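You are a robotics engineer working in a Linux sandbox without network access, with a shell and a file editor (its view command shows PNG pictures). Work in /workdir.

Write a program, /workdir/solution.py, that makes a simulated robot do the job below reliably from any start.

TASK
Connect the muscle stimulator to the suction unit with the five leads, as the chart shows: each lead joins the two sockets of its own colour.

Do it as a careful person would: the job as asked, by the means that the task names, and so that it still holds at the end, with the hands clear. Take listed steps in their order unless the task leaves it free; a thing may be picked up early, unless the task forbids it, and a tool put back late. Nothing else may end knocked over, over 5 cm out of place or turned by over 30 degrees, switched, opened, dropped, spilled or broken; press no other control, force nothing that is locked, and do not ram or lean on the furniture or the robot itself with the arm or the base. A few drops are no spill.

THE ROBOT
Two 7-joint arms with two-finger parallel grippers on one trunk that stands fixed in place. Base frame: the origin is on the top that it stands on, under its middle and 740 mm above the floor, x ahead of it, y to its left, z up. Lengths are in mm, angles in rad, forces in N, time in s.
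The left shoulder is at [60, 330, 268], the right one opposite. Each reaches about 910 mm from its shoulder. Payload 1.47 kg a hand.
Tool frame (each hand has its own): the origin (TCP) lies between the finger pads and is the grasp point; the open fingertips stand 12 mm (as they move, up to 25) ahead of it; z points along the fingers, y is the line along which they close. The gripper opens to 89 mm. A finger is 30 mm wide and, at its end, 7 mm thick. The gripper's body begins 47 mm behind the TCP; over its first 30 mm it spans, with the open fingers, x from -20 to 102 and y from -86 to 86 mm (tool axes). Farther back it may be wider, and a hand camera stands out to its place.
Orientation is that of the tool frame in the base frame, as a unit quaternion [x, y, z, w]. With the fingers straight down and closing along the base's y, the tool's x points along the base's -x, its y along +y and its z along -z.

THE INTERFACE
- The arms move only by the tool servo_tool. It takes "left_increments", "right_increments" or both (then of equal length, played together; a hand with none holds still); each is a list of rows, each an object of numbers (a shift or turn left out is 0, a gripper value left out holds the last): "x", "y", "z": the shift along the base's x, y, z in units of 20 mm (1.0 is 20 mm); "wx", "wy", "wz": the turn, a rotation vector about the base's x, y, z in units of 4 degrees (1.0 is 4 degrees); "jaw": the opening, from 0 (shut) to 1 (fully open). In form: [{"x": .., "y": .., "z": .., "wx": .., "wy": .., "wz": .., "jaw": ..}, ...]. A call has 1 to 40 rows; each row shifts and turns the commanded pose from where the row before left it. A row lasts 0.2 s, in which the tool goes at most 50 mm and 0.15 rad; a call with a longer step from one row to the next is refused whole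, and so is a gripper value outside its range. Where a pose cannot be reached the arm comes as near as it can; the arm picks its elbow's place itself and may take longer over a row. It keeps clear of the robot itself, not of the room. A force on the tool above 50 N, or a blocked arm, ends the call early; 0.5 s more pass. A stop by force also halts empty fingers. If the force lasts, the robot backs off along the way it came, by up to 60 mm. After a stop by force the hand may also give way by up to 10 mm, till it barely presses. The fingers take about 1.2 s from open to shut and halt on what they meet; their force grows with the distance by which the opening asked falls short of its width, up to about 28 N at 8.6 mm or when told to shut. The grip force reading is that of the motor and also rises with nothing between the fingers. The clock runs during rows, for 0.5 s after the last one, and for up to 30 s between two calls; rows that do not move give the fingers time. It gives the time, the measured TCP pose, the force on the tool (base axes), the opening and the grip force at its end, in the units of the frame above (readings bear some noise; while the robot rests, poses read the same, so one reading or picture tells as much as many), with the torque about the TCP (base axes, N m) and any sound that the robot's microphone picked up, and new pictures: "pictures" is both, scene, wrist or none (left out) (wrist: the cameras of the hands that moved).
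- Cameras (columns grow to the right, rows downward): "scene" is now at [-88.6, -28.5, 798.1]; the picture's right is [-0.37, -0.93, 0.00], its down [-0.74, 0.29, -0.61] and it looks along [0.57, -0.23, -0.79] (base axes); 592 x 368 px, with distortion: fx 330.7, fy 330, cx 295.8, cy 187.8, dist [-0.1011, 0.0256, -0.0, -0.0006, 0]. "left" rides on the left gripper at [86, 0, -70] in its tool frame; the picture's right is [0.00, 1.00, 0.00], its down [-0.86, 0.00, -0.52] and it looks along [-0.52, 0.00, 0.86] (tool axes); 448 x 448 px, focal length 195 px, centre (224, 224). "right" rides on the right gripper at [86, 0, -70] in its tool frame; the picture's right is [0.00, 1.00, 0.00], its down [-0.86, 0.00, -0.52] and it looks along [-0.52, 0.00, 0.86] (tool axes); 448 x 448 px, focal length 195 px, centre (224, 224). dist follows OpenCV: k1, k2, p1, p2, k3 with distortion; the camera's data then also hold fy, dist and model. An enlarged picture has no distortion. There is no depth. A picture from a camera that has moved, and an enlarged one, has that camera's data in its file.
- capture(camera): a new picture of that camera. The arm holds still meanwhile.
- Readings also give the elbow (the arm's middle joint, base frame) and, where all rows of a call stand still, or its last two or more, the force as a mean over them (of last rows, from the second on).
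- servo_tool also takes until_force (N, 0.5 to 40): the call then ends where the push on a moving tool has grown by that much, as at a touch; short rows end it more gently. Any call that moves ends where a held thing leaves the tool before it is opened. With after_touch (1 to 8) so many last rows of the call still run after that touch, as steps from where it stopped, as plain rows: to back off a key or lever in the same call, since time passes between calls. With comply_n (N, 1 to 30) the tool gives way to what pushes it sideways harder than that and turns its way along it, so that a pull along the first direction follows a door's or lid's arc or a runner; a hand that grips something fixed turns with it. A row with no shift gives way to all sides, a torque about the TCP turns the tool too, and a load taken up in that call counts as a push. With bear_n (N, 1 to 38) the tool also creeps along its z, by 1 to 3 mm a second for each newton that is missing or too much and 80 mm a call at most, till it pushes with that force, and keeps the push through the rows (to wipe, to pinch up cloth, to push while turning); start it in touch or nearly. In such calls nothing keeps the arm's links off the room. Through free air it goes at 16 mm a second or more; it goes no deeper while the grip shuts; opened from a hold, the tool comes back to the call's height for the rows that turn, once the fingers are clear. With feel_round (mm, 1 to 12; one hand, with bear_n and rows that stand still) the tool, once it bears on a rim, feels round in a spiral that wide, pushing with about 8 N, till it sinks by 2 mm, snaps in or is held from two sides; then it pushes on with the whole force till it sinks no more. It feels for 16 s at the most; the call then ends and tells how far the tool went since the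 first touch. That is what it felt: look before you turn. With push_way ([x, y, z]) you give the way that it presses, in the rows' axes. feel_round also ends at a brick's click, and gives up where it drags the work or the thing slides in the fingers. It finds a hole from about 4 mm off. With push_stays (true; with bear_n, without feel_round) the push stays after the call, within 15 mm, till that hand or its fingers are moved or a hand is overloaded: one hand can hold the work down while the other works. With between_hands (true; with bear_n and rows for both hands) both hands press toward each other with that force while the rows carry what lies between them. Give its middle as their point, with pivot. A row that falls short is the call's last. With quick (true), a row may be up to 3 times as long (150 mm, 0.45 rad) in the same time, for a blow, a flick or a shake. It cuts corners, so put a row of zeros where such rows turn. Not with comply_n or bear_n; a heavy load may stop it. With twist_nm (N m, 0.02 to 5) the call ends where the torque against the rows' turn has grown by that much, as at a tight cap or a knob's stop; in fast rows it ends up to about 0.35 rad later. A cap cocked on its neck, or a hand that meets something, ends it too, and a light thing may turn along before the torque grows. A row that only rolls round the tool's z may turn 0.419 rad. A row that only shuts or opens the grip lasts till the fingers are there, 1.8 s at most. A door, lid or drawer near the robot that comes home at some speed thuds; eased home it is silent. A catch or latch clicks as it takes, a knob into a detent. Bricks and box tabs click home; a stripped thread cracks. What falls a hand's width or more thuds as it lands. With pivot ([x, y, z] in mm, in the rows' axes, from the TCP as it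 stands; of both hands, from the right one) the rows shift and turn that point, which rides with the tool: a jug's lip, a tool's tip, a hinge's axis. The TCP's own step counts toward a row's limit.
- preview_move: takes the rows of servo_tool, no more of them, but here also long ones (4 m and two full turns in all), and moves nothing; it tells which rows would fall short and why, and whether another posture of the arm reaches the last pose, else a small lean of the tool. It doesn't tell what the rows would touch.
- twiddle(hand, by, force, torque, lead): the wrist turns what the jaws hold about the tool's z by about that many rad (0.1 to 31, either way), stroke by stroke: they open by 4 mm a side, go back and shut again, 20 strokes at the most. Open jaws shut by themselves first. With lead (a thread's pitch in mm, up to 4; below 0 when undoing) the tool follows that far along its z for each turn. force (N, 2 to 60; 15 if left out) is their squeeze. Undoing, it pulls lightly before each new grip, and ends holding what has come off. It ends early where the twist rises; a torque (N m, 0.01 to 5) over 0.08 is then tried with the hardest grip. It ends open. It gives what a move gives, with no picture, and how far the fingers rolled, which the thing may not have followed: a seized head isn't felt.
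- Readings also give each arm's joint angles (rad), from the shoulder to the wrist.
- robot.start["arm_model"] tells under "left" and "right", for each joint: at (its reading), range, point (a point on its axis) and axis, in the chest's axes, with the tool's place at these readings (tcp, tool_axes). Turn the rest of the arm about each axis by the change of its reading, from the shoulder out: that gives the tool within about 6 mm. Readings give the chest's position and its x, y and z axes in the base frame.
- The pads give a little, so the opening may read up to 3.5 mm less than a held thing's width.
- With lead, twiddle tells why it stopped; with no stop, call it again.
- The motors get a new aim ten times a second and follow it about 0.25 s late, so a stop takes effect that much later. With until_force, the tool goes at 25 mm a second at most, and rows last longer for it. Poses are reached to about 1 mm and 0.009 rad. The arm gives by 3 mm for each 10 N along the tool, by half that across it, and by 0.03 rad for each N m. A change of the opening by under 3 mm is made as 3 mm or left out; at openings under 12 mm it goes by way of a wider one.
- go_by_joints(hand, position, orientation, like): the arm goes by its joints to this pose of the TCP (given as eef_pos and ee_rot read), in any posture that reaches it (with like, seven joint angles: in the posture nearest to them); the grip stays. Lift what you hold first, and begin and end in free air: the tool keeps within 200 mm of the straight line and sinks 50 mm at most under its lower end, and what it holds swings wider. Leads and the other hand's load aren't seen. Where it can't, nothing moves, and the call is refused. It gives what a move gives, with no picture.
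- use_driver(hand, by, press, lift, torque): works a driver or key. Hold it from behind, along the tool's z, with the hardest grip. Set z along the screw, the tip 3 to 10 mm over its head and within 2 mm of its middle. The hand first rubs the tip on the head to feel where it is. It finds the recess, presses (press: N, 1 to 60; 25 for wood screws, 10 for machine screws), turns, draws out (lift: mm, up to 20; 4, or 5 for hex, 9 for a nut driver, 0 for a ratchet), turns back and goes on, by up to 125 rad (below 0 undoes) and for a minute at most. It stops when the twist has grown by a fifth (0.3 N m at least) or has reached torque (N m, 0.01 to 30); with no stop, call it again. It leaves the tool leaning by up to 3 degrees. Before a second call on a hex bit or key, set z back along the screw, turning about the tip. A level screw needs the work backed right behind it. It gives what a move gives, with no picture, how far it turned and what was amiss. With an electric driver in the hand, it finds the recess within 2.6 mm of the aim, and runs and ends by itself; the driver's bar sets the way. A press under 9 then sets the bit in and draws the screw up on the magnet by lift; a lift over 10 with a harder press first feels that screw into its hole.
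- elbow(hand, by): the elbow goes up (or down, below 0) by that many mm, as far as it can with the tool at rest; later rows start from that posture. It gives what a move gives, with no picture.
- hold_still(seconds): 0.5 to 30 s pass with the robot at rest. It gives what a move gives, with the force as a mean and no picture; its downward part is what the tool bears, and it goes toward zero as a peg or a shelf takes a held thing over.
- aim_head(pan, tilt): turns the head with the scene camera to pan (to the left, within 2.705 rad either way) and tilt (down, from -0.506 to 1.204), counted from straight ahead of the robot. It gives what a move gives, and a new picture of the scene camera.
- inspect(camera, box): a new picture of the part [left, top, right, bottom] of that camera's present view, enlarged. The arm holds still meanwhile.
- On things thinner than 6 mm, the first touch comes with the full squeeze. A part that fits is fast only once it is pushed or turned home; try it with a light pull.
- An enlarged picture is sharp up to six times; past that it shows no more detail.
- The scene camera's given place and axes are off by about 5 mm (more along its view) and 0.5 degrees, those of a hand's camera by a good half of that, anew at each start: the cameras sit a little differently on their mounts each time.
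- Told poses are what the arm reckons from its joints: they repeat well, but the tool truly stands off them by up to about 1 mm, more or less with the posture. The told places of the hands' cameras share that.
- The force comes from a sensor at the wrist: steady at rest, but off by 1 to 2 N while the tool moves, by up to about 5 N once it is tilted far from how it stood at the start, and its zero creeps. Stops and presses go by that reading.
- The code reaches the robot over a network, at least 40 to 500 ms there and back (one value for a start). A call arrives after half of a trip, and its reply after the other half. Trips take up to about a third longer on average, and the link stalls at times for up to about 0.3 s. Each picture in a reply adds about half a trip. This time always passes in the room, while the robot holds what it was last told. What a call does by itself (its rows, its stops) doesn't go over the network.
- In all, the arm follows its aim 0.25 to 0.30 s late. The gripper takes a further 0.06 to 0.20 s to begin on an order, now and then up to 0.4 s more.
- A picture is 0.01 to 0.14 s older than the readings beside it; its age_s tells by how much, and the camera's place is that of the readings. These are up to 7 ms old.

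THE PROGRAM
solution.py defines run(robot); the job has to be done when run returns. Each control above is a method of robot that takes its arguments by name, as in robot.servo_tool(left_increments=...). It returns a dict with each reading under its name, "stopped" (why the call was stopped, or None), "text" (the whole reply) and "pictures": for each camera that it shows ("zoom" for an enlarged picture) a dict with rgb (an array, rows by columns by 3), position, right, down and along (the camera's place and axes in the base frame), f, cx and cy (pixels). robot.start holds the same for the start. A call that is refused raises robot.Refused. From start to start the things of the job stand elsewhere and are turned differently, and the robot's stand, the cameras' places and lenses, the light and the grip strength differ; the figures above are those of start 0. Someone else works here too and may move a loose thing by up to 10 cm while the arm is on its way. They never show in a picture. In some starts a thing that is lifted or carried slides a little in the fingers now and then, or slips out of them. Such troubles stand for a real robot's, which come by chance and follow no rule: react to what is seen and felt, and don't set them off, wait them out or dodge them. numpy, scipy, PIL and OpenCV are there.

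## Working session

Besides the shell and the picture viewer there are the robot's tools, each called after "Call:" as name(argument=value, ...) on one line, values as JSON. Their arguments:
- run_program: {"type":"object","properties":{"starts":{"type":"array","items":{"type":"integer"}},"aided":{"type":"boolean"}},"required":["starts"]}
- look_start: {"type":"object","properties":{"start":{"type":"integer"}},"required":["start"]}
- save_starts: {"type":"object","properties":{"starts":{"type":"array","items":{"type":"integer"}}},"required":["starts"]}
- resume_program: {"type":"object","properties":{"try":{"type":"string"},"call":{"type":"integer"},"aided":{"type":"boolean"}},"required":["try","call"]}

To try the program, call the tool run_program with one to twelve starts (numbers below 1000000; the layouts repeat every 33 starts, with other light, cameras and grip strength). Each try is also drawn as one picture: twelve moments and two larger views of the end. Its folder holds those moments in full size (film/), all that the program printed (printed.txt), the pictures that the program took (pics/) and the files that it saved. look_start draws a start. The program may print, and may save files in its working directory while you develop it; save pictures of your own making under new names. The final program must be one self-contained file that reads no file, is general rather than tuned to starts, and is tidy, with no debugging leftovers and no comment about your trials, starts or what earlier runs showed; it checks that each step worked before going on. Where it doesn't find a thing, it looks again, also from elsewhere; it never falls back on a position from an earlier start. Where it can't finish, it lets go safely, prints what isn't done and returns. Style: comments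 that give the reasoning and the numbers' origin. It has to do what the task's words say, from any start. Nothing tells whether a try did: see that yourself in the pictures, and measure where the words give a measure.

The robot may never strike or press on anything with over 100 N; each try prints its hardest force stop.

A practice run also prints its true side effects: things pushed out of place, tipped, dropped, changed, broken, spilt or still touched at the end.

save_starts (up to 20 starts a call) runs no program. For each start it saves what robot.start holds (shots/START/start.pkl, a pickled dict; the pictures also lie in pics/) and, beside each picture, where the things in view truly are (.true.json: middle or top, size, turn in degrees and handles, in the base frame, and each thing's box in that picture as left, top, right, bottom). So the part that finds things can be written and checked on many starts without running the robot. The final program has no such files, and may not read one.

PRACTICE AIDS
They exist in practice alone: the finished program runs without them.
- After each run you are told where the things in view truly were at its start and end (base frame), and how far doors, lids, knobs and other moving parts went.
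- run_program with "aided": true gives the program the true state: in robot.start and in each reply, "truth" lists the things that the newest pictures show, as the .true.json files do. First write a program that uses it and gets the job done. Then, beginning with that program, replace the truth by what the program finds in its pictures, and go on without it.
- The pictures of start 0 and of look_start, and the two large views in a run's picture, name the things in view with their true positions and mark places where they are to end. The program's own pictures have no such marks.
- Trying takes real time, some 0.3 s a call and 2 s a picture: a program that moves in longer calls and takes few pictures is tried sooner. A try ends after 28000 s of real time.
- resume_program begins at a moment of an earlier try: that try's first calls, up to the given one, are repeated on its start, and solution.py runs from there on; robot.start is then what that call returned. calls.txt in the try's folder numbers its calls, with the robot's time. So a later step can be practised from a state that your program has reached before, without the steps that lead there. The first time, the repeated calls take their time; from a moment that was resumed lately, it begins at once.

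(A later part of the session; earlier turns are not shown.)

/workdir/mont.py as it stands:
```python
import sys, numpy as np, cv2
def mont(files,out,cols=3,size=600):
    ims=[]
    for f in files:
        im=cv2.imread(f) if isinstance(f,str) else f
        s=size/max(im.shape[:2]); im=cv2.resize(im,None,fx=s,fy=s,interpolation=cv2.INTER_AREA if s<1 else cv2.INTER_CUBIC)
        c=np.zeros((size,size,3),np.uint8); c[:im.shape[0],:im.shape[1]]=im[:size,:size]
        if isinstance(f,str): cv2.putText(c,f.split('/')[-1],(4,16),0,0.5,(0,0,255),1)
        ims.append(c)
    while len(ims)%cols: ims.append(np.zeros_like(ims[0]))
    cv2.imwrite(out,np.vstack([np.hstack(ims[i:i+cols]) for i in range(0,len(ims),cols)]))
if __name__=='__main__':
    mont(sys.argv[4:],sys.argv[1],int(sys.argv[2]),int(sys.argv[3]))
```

View /workdir/v/a.png

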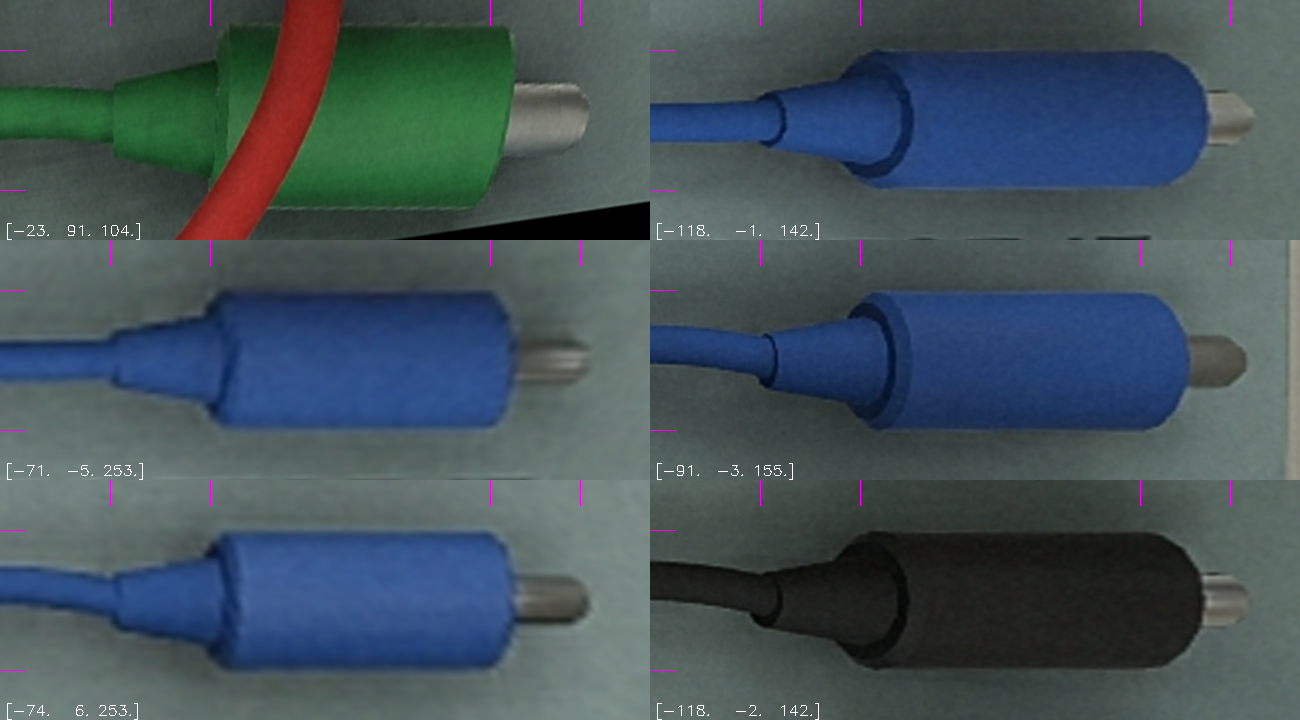

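```bash
cd /workdir && ls && wc -l src.py && sed -n 1,420p src.py
```

```text
base.py
dev
kin.py
lay.py
m1.py
m2.py
m3.py
m4.py
m5.py
m6.py
mk.sh
mont.py
pics
runs
sheet.py
shots
solution.py
src.py
start0
v
666 src.py
"""Plugs the five leads into the muscle stimulator and the suction unit."""
from typing import NamedTuple

import cv2
import numpy as np
from scipy.ndimage import map_coordinates
from scipy.optimize import minimize
from scipy.spatial.transform import Rotation

UP = np.array([0.0, 0.0, 1.0])
DEG = np.pi / 180
COLOURS = ("red", "yellow", "green", "blue", "black")
BLACK = COLOURS.index("black")

BOARD_Z = 10.0
UNIT_WIDTH, UNIT_DEPTH, UNIT_TOP, KNOB_TOP = 240.0, 110.0, 95.0, 107.0
SOCKET_Z, SOCKET_PITCH, DISC_R, RING_R = 49.5, 44.1, 12.0, 3.5
BODY_R, BODY_HALF, PIN, BOOT = 7.0, 14.0, 9.0, 10.0

FINGERS_DOWN = np.diag([-1.0, 1.0, -1.0])
FINGER_TIP, FINGER_HALF, FINGER_THICK = 25.0, 15.5, 7.0
JAW_FULL, JAW_AJAR = 89.0, 21.0


class Trouble(Exception):
    """A step did not work out."""


def trace(*words):
    pass


def normed(v):
    return np.asarray(v, float) / np.linalg.norm(v)


def level(heading):
    return np.array([np.cos(heading), np.sin(heading), 0.0])


def wrap(heading):
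    return (heading + 40 * DEG) % (2 * np.pi) - 40 * DEG


def both_ways(limit, step):
    return [0.0] + [sign * a * DEG for a in range(step, limit + 1, step) for sign in (1, -1)]


def climb(score, start, steps):
    start, steps = np.asarray(start, float), np.asarray(steps, float)
    simplex = np.vstack([np.zeros(len(start)), np.eye(len(start))])
    best = minimize(lambda k: -score(start + k * steps), simplex[0], method="Nelder-Mead",
                    options=dict(initial_simplex=simplex, xatol=0.02, fatol=1e-4))
    return start + best.x * steps, -best.fun


# ---------------------------------------------------------------- arms

class Pose(NamedTuple):
    p: np.ndarray
    heading: float
    tilt: float = 0.0
    roll: float = 0.0

    @property
    def R(self):
        return Rotation.from_euler("ZXY", [self.heading, self.roll, -self.tilt]).as_matrix() @ FINGERS_DOWN

    def at(self, points):
        return self.p + np.asarray(points, float) @ self.R.T

    def moved(self, shift):
        return self._replace(p=self.p + shift)

    def backed(self, distance):
        return self.moved(-distance * self.R[:, 2])

    def placing(self, point, where):
        return self.moved(where - self.at(point))


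class Arm:
    def __init__(self, robot, side):
        self.robot, self.side, self.reply = robot, side, robot.start
        self.shoulder = np.array([60.0, 330.0 if side == "left" else -330.0, 268.0])

    @property
    def pose(self):
        R = Rotation.from_quat(self.reply[self.side + "_ee_rot"]).as_matrix()
        heading, roll, pitch = Rotation.from_matrix(R @ FINGERS_DOWN).as_euler("ZXY")
        return Pose(np.array(self.reply[self.side + "_eef_pos"], float), wrap(heading), -pitch, roll)

    @property
    def force(self):
        return np.array(self.reply[self.side + "_contact_force"], float)

    @property
    def width(self):
        return self.reply[self.side + "_width"]

    def reaches(self, pose):
        z = pose.R[:, 2]
        out = pose.p - 247 * z - self.shoulder
        return 172 < np.linalg.norm(out - 76 * normed(out - (out @ z) * z)) < 630

    def within_reach(self, pose):
        leans = sorted(((t, r) for t in both_ways(35, 5) for r in both_ways(35, 5)), key=lambda a: np.hypot(*a))
        for tilt, roll in leans:
            leaning = pose._replace(tilt=pose.tilt + tilt, roll=pose.roll + roll)
            if self.reaches(leaning):
                return leaning
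        raise Trouble("a place is out of reach")

    def play(self, rows, **options):
        for first in range(0, len(rows), 40):
            self.reply = self.robot.servo_tool(**{self.side + "_increments": rows[first:first + 40]}, **options)
            if self.reply["stopped"]:
                trace("stopped", self.side, self.reply["stopped"][:90], self.force)
                return False
        return True

    def move(self, *goals, step=35.0, jaw=None, **options):
        rows, at = [], self.pose
        for goal in goals:
            a, b = np.r_[at.p, at[1:]], np.r_[goal.p, wrap(goal.heading), goal[2:]]
            count = int(np.ceil(max(np.linalg.norm(b[:3] - a[:3]) / step, np.abs(b[3:] - a[3:]).sum() / 0.13, 1)))
            for k in np.linspace(a, b, count + 1)[1:]:
                to = Pose(k[:3], *k[3:])
                turn = Rotation.from_matrix(to.R @ at.R.T).as_rotvec()
                rows.append(dict(zip(("x", "y", "z", "wx", "wy", "wz"),
                                     np.r_[(to.p - at.p) / 20, turn / (4 * DEG)].tolist())))
                at = to
        if jaw is not None:
            rows[0]["jaw"] = jaw / JAW_FULL
        return self.play(rows + [{}], **options)

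    def go(self, *goals, tolerance=6.0, **options):
        for _ in range(3):
            if not self.move(*goals, **options):
                raise Trouble(f"the {self.side} arm was stopped on its way")
            goals = goals[-1:]
            off = np.linalg.norm(self.pose.at([[0, 0, 20], [20, 0, 0]]) - goals[0].at([[0, 0, 20], [20, 0, 0]]), axis=1).max()
            if off < tolerance:
                return
        trace("off", off)
        if off > 6:
            raise Trouble(f"the {self.side} arm does not get to its place")

    def grip(self, opening):
        self.play([{"jaw": opening / JAW_FULL}, {}])


def gripper_points(opening):
    h = opening / 2
    lines = [((x, y, FINGER_TIP), (x, y, -15)) for x in (-16, 16) for y in (h, h + FINGER_THICK)]
    for x in (-8, 8):
        lines += [((x, h + 14, 18), (x, h + 14, -13)), ((x, h + 17, -15), (x, h + 52, -43)),
                  ((x, h + 52, -43), (x, 53, -75))]
    for x in (-21, 33):
        lines += [((x, 0, -47), (x, 53, -47)), ((x, 53, -47), (x, 45, -130))]
    lines += [((-56, 0, -82), (-56, 18, -82)), ((76, 20, -60), (112, 20, -64))]
    half = np.vstack([np.linspace(a, b, 9) for a, b in lines])
    return np.vstack([half, half * [1, -1, 1]])


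# ---------------------------------------------------------------- pictures

class View:
    def __init__(self, picture, shift):
        self.axes = np.array([picture["right"], picture["down"], picture["along"]])
        self.eye = np.array(picture["position"]) + shift @ self.axes
        self.f = picture["f"]
        self.centre = np.array([picture["cx"], picture["cy"]]) - 0.5
        r, g, b = np.moveaxis(cv2.GaussianBlur(picture["rgb"].astype(np.float32), (0, 0), 0.7), 2, 0)
        value = np.maximum(np.maximum(r, g), b)
        lead = np.array([(r - np.maximum(g, b)) / 0.62, (np.minimum(r, g) - b) / 0.56,
                         (g - np.maximum(r, b)) / 0.38, (b - np.maximum(r, g)) / 0.37]) / (value + 20)
        hues = np.clip(2 * lead - 0.5, 0, 1)
        dark = np.maximum(2 * np.log(0.75 * np.percentile(value, 80) / (value + 3)), 0)
        self.maps = np.concatenate([hues, [dark * (1 - hues.max(0))]])

    def project(self, points):
        q = (points - self.eye) @ self.axes.T
        return q[..., :2] / np.maximum(q[..., 2:], 1.0) * self.f + self.centre

    def cast(self, pixels, z):
        ray = (np.asarray(pixels, float) - self.centre) / self.f @ self.axes[:2] + self.axes[2]
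        return self.eye + ray * (z - self.eye[2]) / np.minimum(ray[..., 2:], -1e-3)

    def pixels_per_mm(self, points):
        return self.f / ((points - self.eye) @ self.axes[2])

    def sample(self, colour, points):
        px = self.project(points)
        layer = np.broadcast_to(colour, px.shape[:-1])
        return map_coordinates(self.maps, [layer, px[..., 1], px[..., 0]], order=1, cval=np.nan)

    def match(self, colour, outline, blur=1.0):
        points, outward = outline
        step = blur * np.array([0.5, 1.0, 2.0])[:, None, None] * outward
        inside, outside = self.sample(colour, np.array([points - step, points + step]))
        return np.nan_to_num(np.clip(inside - outside, -1, 1)).mean()

    def fit(self, colour, outline, start, steps, blurs=(2.5, 1.0)):
        for blur in blurs:
            start, score = climb(lambda k: self.match(colour, outline(k), blur), start, blur * np.array(steps))
        return start, score


def plug_outline(centre, axis, eye):
    along = (eye - centre) @ axis
    near = normed(eye - centre - along * axis)
    side = np.cross(axis, near)
    body = np.linspace(-12, 12, 9)[:, None]
    boot = np.linspace(0.35, 0.95, 4)[:, None]
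    arc = np.linspace(-1.1, 1.1, 9)[:, None]
    points, outward = [], []
    for sign in (-1, 1):
        rim = near if sign * along < BODY_HALF else -near
        points += [body * axis + sign * BODY_R * side,
                   -(BODY_HALF + BOOT * boot) * axis + sign * (4.5 - 1.5 * boot) * side,
                   sign * BODY_HALF * axis + BODY_R * (np.cos(arc) * rim + np.sin(arc) * side)]
        outward += [np.tile(sign * side, (len(body) + len(boot), 1)),
                    np.cos(arc) * sign * axis + np.sin(arc) * side]
    return centre + np.vstack(points), np.vstack(outward)


def finger_outline(pose, opening):
    edges = [((14.6, 3, 11.1), (14.6, 7, 11.1), (0.7, 0, 0.7)), ((15, 7.7, 8), (15, 7.7, -4), (0, 1, 0)),
             ((11, 0, 11), (-11, 0, 11), (0, -1, 0)), ((-15, 0.4, 7), (-15, 0.4, -8), (0, -1, 0))]
    points = np.vstack([np.linspace(a, b, 8) for a, b, _ in edges]) + [0, opening / 2, 0]
    outward = np.repeat([n for _, _, n in edges], 8, axis=0)
    return (pose.at(np.vstack([points, points * [1, -1, 1]])),
            np.vstack([outward, outward * [1, -1, 1]]) @ pose.R.T)


class Plug(NamedTuple):
    centre: np.ndarray
    heading: float
    score: float


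def fit_plug(view, colour, centre, heading):
    def outline(k):
        return plug_outline(np.array([k[0], k[1], centre[2]]), level(k[2]), view.eye)

    k, score = max((view.fit(colour, outline, [centre[0], centre[1], heading + turn], [1, 1, 0.05])
                    for turn in (0, np.pi)), key=lambda result: result[1])
    return Plug(np.array([k[0], k[1], centre[2]]), wrap(k[2]), score)


def find_plugs(view, colour, middle, reach, allowed):
    x, y = np.meshgrid(*2 * [np.arange(-reach, reach, 1.5)])
    grid = middle + np.dstack([x, y, 0 * x])
    plan = np.nan_to_num(view.sample(colour, grid)).astype(np.float32)
    plan = cv2.morphologyEx(plan, cv2.MORPH_OPEN, cv2.getStructuringElement(cv2.MORPH_ELLIPSE, (7, 7)))
    blobs = cv2.GaussianBlur(plan, (0, 0), 3) - cv2.GaussianBlur(plan, (0, 0), 8)
    plugs = []
    for spot in grid[(blobs > 0.12) & (blobs >= cv2.dilate(blobs, np.ones((11, 11))))]:
        if not allowed(spot):
            continue
        guesses = [(spot + s * level(a), a) for a in np.arange(0, 360, 15) * DEG for s in (-5, 0, 5)]
        scores = [view.match(colour, plug_outline(c, level(a), view.eye), 2.0) for c, a in guesses]
        if max(scores) > 0.25:
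            plugs.append(fit_plug(view, colour, *guesses[np.argmax(scores)]))
    plugs.sort(key=lambda plug: -plug.score)
    return [plug for i, plug in enumerate(plugs) if plug.score > 0.48
            and all(np.linalg.norm(plug.centre - better.centre) > 20 for better in plugs[:i])]


class Unit:
    def __init__(self, place, colours):
        self.place, self.colours = np.array(place, float), list(colours)
        self.plugged = set()

    @property
    def middle(self):
        return np.array([self.place[0], self.place[1], SOCKET_Z])

    @property
    def along(self):
        return level(self.place[2])

    @property
    def heading(self):
        return self.place[2] + 90 * DEG

    @property
    def inward(self):
        return level(self.heading)

    def at(self, right, depth, z):
        return self.middle + right * self.along + depth * self.inward + (z - SOCKET_Z) * UP

    def offset(self, colour):
        return (self.colours.index(colour) - 2) * SOCKET_PITCH

    def socket(self, colour):
        return self.at(self.offset(colour), 0, SOCKET_Z)

    def circle(self, angles):
        return np.outer(np.sin(angles), self.along) + np.outer(np.cos(angles), UP)

    def fit(self, view):
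        def outline(place):
            trial = Unit(place, self.colours)
            radial = trial.circle(np.arange(0, 360, 15) * DEG)
            return np.vstack([trial.socket(c) + DISC_R * radial for c in self.colours]), np.tile(radial, (5, 1))
        place, score = view.fit(np.repeat(self.colours, 24), outline, self.place, [1, 1, 0.01])
        return place, score

    def socket_in(self, view, colour):
        ring, top = self.circle(np.arange(0, 360, 15) * DEG), self.circle(np.arange(-36, 37, 6) * DEG)
        points, outward = np.vstack([3.9 * ring, DISC_R * top]), np.vstack([-0.5 * ring, top])

        def outline(k):
            return self.at(self.offset(colour) + k[0], k[1], SOCKET_Z) + points, outward

        tries = np.arange(-5, 5.1, 0.5)
        guess = max(((a, b) for a in tries for b in tries), key=lambda k: view.match(colour, outline(k)))
        k, score = view.fit(colour, outline, guess, [0.3, 0.3], [1.0])
        trace("socket", k, score)
        return self.at(self.offset(colour) + k[0], k[1], SOCKET_Z), score

    def clearance(self, points):
        local = np.c_[(points - self.middle) @ np.array([self.along, self.inward]).T, points[:, 2]]
        half = UNIT_WIDTH / 2
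        boxes = [((-half, 0, 0), (half, UNIT_DEPTH, UNIT_TOP)), ((-half, 44, 0), (half, 76, KNOB_TOP))]
        boxes += [((self.offset(c) - BODY_R, -2 * BODY_HALF - BOOT, SOCKET_Z - BODY_R),
                   (self.offset(c) + BODY_R, 0, SOCKET_Z + BODY_R)) for c in self.plugged]
        return min(np.maximum(low - local, local - high).max(1).min() for low, high in np.array(boxes))

    def depth_of(self, view, colour):
        depths = np.arange(-6, PIN + 3, 0.2)
        scores = [view.match(colour, plug_outline(self.socket(colour) + (d - PIN - BODY_HALF) * self.inward,
                                                  self.inward, view.eye)) for d in depths]
        return depths[np.argmax(scores)], max(scores)


def find_units(view):
    blobs = []
    for colour in range(BLACK):
        mask = cv2.morphologyEx((view.maps[colour] > 0.4).astype(np.uint8), cv2.MORPH_CLOSE, np.ones((3, 3)))
        _, _, stats, middles = cv2.connectedComponentsWithStats(mask)
        spots = view.cast(middles[1:], SOCKET_Z)
        sizes = stats[1:, 2:4].max(1) / view.pixels_per_mm(spots) / (2 * DISC_R)
        blobs += [(colour, spot) for spot in spots[(sizes > 0.4) & (sizes < 1.6)]]
    found = []
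    for first, a in blobs:
        for second, b in blobs:
            if first == second or abs(np.linalg.norm(b - a) - SOCKET_PITCH) > 6 or np.cross(b - a, a - view.eye)[2] < 0:
                continue
            along = normed(b - a)
            for slot in range(4):
                middle = (a + b) / 2 + (1.5 - slot) * SOCKET_PITCH * along
                unit = Unit([middle[0], middle[1], np.arctan2(along[1], along[0])], range(5))
                spots = np.array([unit.socket(i) + 8 * unit.circle(np.arange(0, 360, 45) * DEG) for i in range(5)])
                shares = np.array([np.nan_to_num(view.sample(c, spots)).clip(0, 1).mean(1) for c in range(5)])
                unit.colours = shares.argmax(0).tolist()
                if len(set(unit.colours)) == 5 and shares.max(0).min() > 0.15:
                    unit.place, score = unit.fit(view)
                    found.append((score, unit))
    units = []
    for score, unit in sorted(found, key=lambda item: -item[0]):
        if score > 0.25 and all(np.linalg.norm(unit.middle - other.middle) > 100 for other in units):
            units.append(unit)
    return units


# ---------------------------------------------------------------- the job

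class Grip(NamedTuple):
    centre: np.ndarray
    tilt: float


def straddle(plug, tilt, roll, lead):
    pose = Pose(np.zeros(3), plug.heading, tilt, roll)
    axis, across = level(plug.heading), pose.R[:, 1]
    half = JAW_AJAR / 2 + FINGER_THICK
    corners = pose.at([(x, y, FINGER_TIP) for x in (-FINGER_HALF, FINGER_HALF) for y in (-half, half)])
    offset = np.linalg.solve([axis, across, UP],
                             [BODY_HALF - lead - (corners @ axis).max(), 0, 0.3 - BODY_R - corners[:, 2].min()])
    return pose.moved(plug.centre + offset)


class Job:
    def __init__(self, robot):
        self.robot = robot
        self.right, self.left = Arm(robot, "right"), Arm(robot, "left")
        self.first_pose, self.first_view = self.right.pose, View(robot.start["pictures"]["right"], np.zeros(3))
        self.shift = np.zeros(3)
        self.units = []
        self.holding = None

    # ---- looking

    def look(self, box):
        return View(self.robot.inspect(camera="right", box=box)["pictures"]["zoom"], self.shift)

    def look_at(self, point, size):
        pose = self.right.pose
        middle = self.first_view.project(self.first_pose.at((point - pose.p) @ pose.R))
        corner = np.clip(np.round(middle - size / 2), 0, 448 - size).astype(int)
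        return self.look(np.r_[corner, corner + size].tolist())

    def calibrate(self, unit):
        for distance in (200, 230, 170):
            self.right.go(self.right.within_reach(Pose(unit.at(0, -distance, 200), unit.heading)), jaw=JAW_FULL)
            view = self.look([99, 198, 349, 448])
            points, outward = finger_outline(self.right.pose, self.right.width)
            shift, score = view.fit(BLACK, lambda k: (points - k @ view.axes, outward), np.zeros(3), [1, 1, 1], (4, 2, 1))
            trace("calibrate", shift, score)
            if score > 0.75:
                self.shift = shift
                return
        raise Trouble("the fingers are not seen well enough to line up the camera")

    def overview(self, unit, sideways):
        pose = self.right.within_reach(Pose(unit.at(sideways, -60, 210), unit.heading, 5 * DEG))
```

```bash
cd /workdir && sed -n 420,1000p src.py; cat dev/debug_tail.py mk.sh dev/rp.py
```

```text
        pose = self.right.within_reach(Pose(unit.at(sideways, -60, 210), unit.heading, 5 * DEG))
        self.right.go(pose, jaw=JAW_AJAR)
        return self.look_at(unit.at(sideways, -105, BOARD_Z), 300)

    def survey(self):
        self.left.go(Pose(self.left.pose.p * [1, 1, 0] + 400 * UP, 0), Pose(np.array([400.0, 300, 400]), 0), jaw=0)
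        for x, y, heading in ((470, -450, 95), (600, -500, 110), (400, -560, 75), (470, -250, 90)):
            pose = Pose(np.array([x, y, 400.0]), heading * DEG, 15 * DEG)
            if not self.right.reaches(pose):
                pose = self.right.within_reach(pose)
            self.right.reply = self.robot.go_by_joints(
                hand="right", position=pose.p.tolist(), orientation=Rotation.from_matrix(pose.R).as_quat().tolist(),
                like=[-0.4, -0.05, 0.0, 1.6, 0.25, 1.7, 1.1])
            self.right.play([{}])
            for rough in find_units(self.look([74, 0, 374, 300])):
                trace("rough", rough.place, rough.colours)
                if any(np.linalg.norm(rough.middle - unit.middle) < 100 for unit in self.units):
                    continue
                if not self.shift.any():
                    self.calibrate(rough)
                view = self.overview(rough, 0)
                for unit in find_units(view):
                    trace("unit", unit.place, unit.colours, unit.fit(view)[1])
                    if unit.fit(view)[1] > 0.6 and all(np.linalg.norm(unit.middle - u.middle) > 100 for u in self.units):
                        self.units.append(unit)
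            if len(self.units) == 2:
                self.units.sort(key=lambda unit: unit.middle @ rough.along)
                return
        raise Trouble("the two socket panels were not found")

    def side_of(self, unit):
        return -1 if unit is self.units[0] else 1

    def read_panel(self, unit):
        view = self.overview(unit, 30 * self.side_of(unit))
        place, score = unit.fit(view)
        trace("panel", place - unit.place, score)
        if score < 0.4:
            raise Trouble("a socket panel is not where it was")
        unit.place = place
        fits = {colour: unit.depth_of(view, colour) for colour in unit.colours}
        trace("depths", np.array([fits[c] for c in unit.colours]).ravel())
        depths = {colour: depth for colour, (depth, score) in fits.items() if score > 0.35 and depth > 1.5}
        unit.plugged = set(depths)
        return view, depths

    def lies_free(self, spot, view):
        ray = spot - view.eye
        if ray @ view.axes[1] > 0.09 * (ray @ view.axes[2]):
            return False
        sight = spot + np.linspace(0, 1, 30)[:, None] * ray * (KNOB_TOP - spot[2]) / ray[2]
        return all(unit.clearance(sight) > 1 for unit in self.units)

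    def plugs_in(self, view, colour, middle, reach):
        middle = np.r_[middle[:2], BOARD_Z + BODY_R]
        return find_plugs(view, colour, middle, reach, lambda spot: self.lies_free(spot, view))

    def search(self, view, unit, colour):
        side = self.side_of(unit)
        for sideways in (None, 130, -100, -290):
            if sideways is not None:
                view = self.overview(unit, sideways * side)
            plugs = self.plugs_in(view, colour, view.eye, 300)
            if plugs:
                return max(plugs, key=lambda plug: side * (plug.centre @ unit.along))
        raise Trouble(f"no loose {COLOURS[colour]} plug is seen")

    # ---- planning

    def fits(self, *poses, margin=2.0):
        hand = gripper_points(JAW_AJAR)
        return all(self.right.reaches(pose) for pose in poses) and all(
            unit.clearance(pose.at(hand)) > margin for pose in poses for unit in self.units)

    def seat_pose(self, unit, socket, grip):
        for roll in both_ways(35, 5):
            pose = Pose(np.zeros(3), unit.heading, grip.tilt, roll).placing(grip.centre, socket - BODY_HALF * unit.inward)
            if self.fits(pose, pose.moved(-35 * unit.inward), pose.backed(45), margin=0.0):
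                return pose
        return None

    def plan_grasp(self, plug, unit, colour):
        leans = [(tilt * DEG, roll) for tilt in range(0, 36, 5) for roll in both_ways(10, 2)]
        for tilt, roll in sorted(leans, key=lambda lean: lean[0] + 3 * abs(lean[1])):
            pose = straddle(plug, tilt, roll, 5)
            grip = Grip((plug.centre - pose.p) @ pose.R, tilt)
            if self.fits(*map(pose.backed, (0, 20, 45, 70))) and self.seat_pose(unit, unit.socket(colour), grip):
                return pose, grip
        leans = [(tilt * DEG, roll) for tilt in range(0, 36, 5) for roll in both_ways(30, 1)]
        for tilt, roll in sorted(leans, key=lambda lean: lean[0] + 6 * abs(lean[1])):
            pose = straddle(plug, tilt, roll, -8)
            if self.fits(*map(pose.backed, (0, 20, 45, 70))):
                return pose, None
        raise Trouble(f"the {COLOURS[colour]} plug lies where the fingers can't get at it")

    # ---- the left hand

    def hold(self, unit):
        if self.holding is unit and self.right.reply["left_contact_force"][2] > 15:
            return
        self.let_go()
        poses = (Pose(np.zeros(3), unit.place[2], tilt * DEG, -20 * DEG).placing((0, 0, FINGER_TIP), unit.at(20, 88, UNIT_TOP))
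                 for tilt in range(0, 36, 2))
        pose = next((pose for pose in poses if self.left.reaches(pose)), None)
        if pose is None:
            raise Trouble("the left hand can't reach the unit")
        trace("hold", pose.p, np.degrees(pose[1:]))
        self.holding = unit
        self.left.go(pose.backed(250), pose.backed(25))
        if self.left.move(pose.backed(-6), step=2, until_force=5):
            raise Trouble("the left hand does not meet the unit's top")
        self.left.play([{}] * 8, bear_n=32, push_way=[0, 0, -1], push_stays=True)
        trace("held", self.left.force, self.left.pose.p - pose.p)

    def let_go(self):
        if self.holding:
            self.left.go(self.left.pose.backed(250), tolerance=15)
            self.holding = None

    # ---- the right hand

    def pick(self, plug, unit, colour):
        pose, grip = self.plan_grasp(plug, unit, colour)
        above = pose.backed(70)
        self.right.go(above.moved((140 - above.p[2]) * UP), above, jaw=JAW_AJAR)
        view = self.look_at(plug.centre, 130)
        near = self.plugs_in(view, colour, plug.centre, 40)
        trace("plug", plug, "near", near)
        if not near:
            raise Trouble(f"the {COLOURS[colour]} plug is no longer there")
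        plug = near[0]
        pose, grip = self.plan_grasp(plug, unit, colour)
        trace("grasp", np.degrees(pose[1:]), grip)
        self.right.go(pose.backed(70), pose.backed(25), tolerance=0.8)
        self.right.move(pose, step=2.5, until_force=5)
        at = self.right.pose
        trace("down", at.p - pose.p, self.right.force)
        if at.p[2] > pose.p[2] + 4.5:
            raise Trouble("the fingers met something on the way down")
        if grip is None:
            self.rake(plug, pose)
            return None
        self.right.grip(0)
        trace("shut", self.right.width, self.right.reply["right_grip_force"], self.right.force)
        if not self.has_plug():
            raise Trouble("the fingers did not shut on the plug")
        at = self.right.pose
        return Grip((plug.centre - at.p) @ at.R * [1, 0, 1], at.tilt)

    def has_plug(self):
        return 10.5 < self.right.width < 17

    def rake(self, plug, pose):
        unit = min(self.units, key=lambda unit: unit.clearance(plug.centre[None]))
        way = -(75 + (plug.centre - unit.middle) @ unit.inward) * unit.inward
        path = [straddle(plug._replace(centre=plug.centre + k * way), pose.tilt, (1 - k) * pose.roll, -8).moved(0.7 * UP)
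                for k in np.linspace(0.2, 1, 5)]
        self.right.move(*path, step=4, until_force=12)
        trace("raked", self.right.pose.p - path[-1].p)
        self.right.go(self.right.pose.backed(70))

    def carry(self, grip, unit, seat):
        start = self.right.pose
        lifted = start.backed(35)
        if self.fits(lifted.moved(-20 * level(start.heading))):
            lifted = lifted.moved(-20 * level(start.heading))
        lane = lifted.moved(-max(0, 90 + (lifted.at(grip.centre) - unit.middle) @ unit.inward) * unit.inward)
        before = seat.moved(-75 * unit.inward + 8 * UP)
        self.right.go(lifted, self.right.within_reach(lane), self.right.within_reach(before),
                      seat.moved(-35 * unit.inward).backed(-30 * grip.tilt), step=25)

    def regard(self, view, colour, grip):
        pose = self.right.pose

        def outline(k):
            return plug_outline(pose.at(k[:3]), pose.R @ [-np.cos(k[3]), 0, np.sin(k[3])], view.eye)

        start = np.r_[grip.centre, grip.tilt]
        ray = normed(pose.at(grip.centre) - view.eye) @ pose.R
        k = start
        for blur in (2.5, 1.0):
            k, score = climb(lambda k: view.match(colour, outline(k), blur) - 0.01 * ((k - start)[:3] @ ray) ** 2,
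                             k, blur * np.array([1, 0.3, 1, 0.05]))
        trace("in hand", k[:3] - start[:3], np.degrees(k[3] - start[3]), score)
        return Grip(k[:3], k[3]), score

    def insert(self, grip, unit, colour):
        socket = unit.socket(colour)
        self.carry(grip, unit, self.seat_pose(unit, socket, grip))
        view = self.look_at(socket - 18 * unit.inward, 130)
        seen, score = self.regard(view, colour, grip)
        socket, score = unit.socket_in(view, colour)
        grip = grip._replace(centre=grip.centre + [0, seen.centre[1], 0])
        seat = self.seat_pose(unit, socket, grip)
        trace("seat", np.degrees(seat[1:]))
        self.right.go(seat.moved(-(PIN + 3) * unit.inward), tolerance=0.4)
        f0, log = self.right.force, []
        for i in range(19):
            step = 1.5 * unit.inward / 20
            self.right.play([dict(x=step[0], y=step[1])])
            d = self.right.pose.at(grip.centre) - socket
            f = self.right.force - f0
            log.append((d @ unit.inward + 23, -f @ unit.inward, d @ unit.along, d[2], f @ unit.along, f[2]))
            if log[-1][1] > 33 or (log[-1][0] > 9 and log[-1][1] > 15) or log[-1][0] > 12.5:
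                break
        trace("profile", " ".join("%.1f/%.0f" % l[:2] for l in log), "| lat", np.array(log[0][2:]), np.array(log[-1][2:]))
        back = -log[-1][1] / 2.2 * unit.inward / 20
        self.right.play([dict(x=back[0], y=back[1]), {}])
        view = self.look_at(socket - 18 * unit.inward, 130)
        trace("depth", unit.depth_of(view, colour), "tool", (self.right.pose.at(grip.centre) - socket) @ unit.inward + 23)
        self.right.grip(JAW_AJAR)
        self.right.go(self.right.pose.backed(50))

    def recover(self):
        self.right.grip(JAW_AJAR)
        self.right.go(self.right.pose.backed(60), tolerance=15)

    def wire(self, unit):
        order = unit.colours[::self.side_of(unit)]
        tries = dict.fromkeys(order, 0)
        while True:
            self.hold(unit)
            view, depths = self.read_panel(unit)
            todo = [c for c in order if c not in depths and tries[c] < 3]
            if not todo:
                return
            colour = todo[0]
            tries[colour] += 1
            trace("==", COLOURS[colour], self.right.reply["t"])
            try:
                grip = self.pick(self.search(view, unit, colour), unit, colour)
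                if grip:
                    self.insert(grip, unit, colour)
            except Trouble as trouble:
                print(trouble)
                self.recover()


def run(robot):
    job = Job(robot)
    try:
        job.survey()
        for unit in job.units:
            job.wire(unit)
    except Trouble as trouble:
        print("Not done:", trouble)
    job.let_go()


np.set_printoptions(precision=2, suppress=True, linewidth=200)
_log = []


def trace(*words):
    _log.append(" ".join("%.2f" % w if isinstance(w, (float, np.floating)) else str(w) for w in words)
                .replace("np.float64", "").replace("array", ""))


_run = run
_print = print


def print(*words):
    trace("PRINT", *words)
    _print(*words)


def run(robot):
    import traceback
    count = [0]

    class Counting:
        def __getattr__(self, name):
            thing = getattr(robot, name)
            if not callable(thing):
                return thing

            def call(**k):
                count[0] += 1
                r = thing(**k)
                if name == "inspect":
                    trace("   pic", count[0])
                return r
            return call
    try:
        _run(Counting())
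    except Exception:
        trace(traceback.format_exc())
        _print(traceback.format_exc()[-600:])
    open("log.txt", "w").write("\n".join(_log) + "\n")
#!/bin/sh
cd /workdir && cat src.py dev/debug_tail.py > solution.py && python3 -c "import solution"
import sys, glob, json, re, numpy as np, cv2
sys.path.insert(0,'/workdir')
from mont import mont
def load(run):
    files=sorted(glob.glob(f'/workdir/runs/{run}/pics/*_zoom.png'),key=lambda f:int(f.split('/')[-1].split('_')[0]))
    L=open(f'/workdir/runs/{run}/log.txt').read().split('\n')
    idx=[i for i,l in enumerate(L) if l.startswith('   pic')]
    out=[]
    for n,(f,i) in enumerate(zip(files,idx)):
        j=json.load(open(f[:-3]+'json'))
        pic={k:(np.array(v) if isinstance(v,list) else v) for k,v in j.items()}
        pic['rgb']=cv2.cvtColor(cv2.imread(f),cv2.COLOR_BGR2RGB); pic['label']=L[i+1]; pic['n']=n; pic['line']=i
        out.append(pic)
    m=[l for l in L if l.startswith('calibrate')]
    shift=np.array(re.findall(r'-?\d+\.?\d*',m[-1])[:3],float) if m else None
    return out,shift,L
def show(pics,out,cols=4,size=400):
    ims=[]
    for p in pics:
        im=cv2.cvtColor(p['rgb'],cv2.COLOR_RGB2BGR).copy(); cv2.putText(im,'%d %s'%(p['n'],p['label'][:8]),(4,16),0,0.55,(255,0,255),1); ims.append(im)
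    mont(ims,out,cols,size)
if __name__=='__main__':
    pics,_,_=load(sys.argv[1]); a=sys.argv[4:]
    sel=[pics[int(k)] for k in a] if a[0].isdigit() else [p for p in pics if p['label'].startswith(tuple(a))]
    show(sel,'/workdir/v/a.png',int(sys.argv[2]),int(sys.argv[3]))
```

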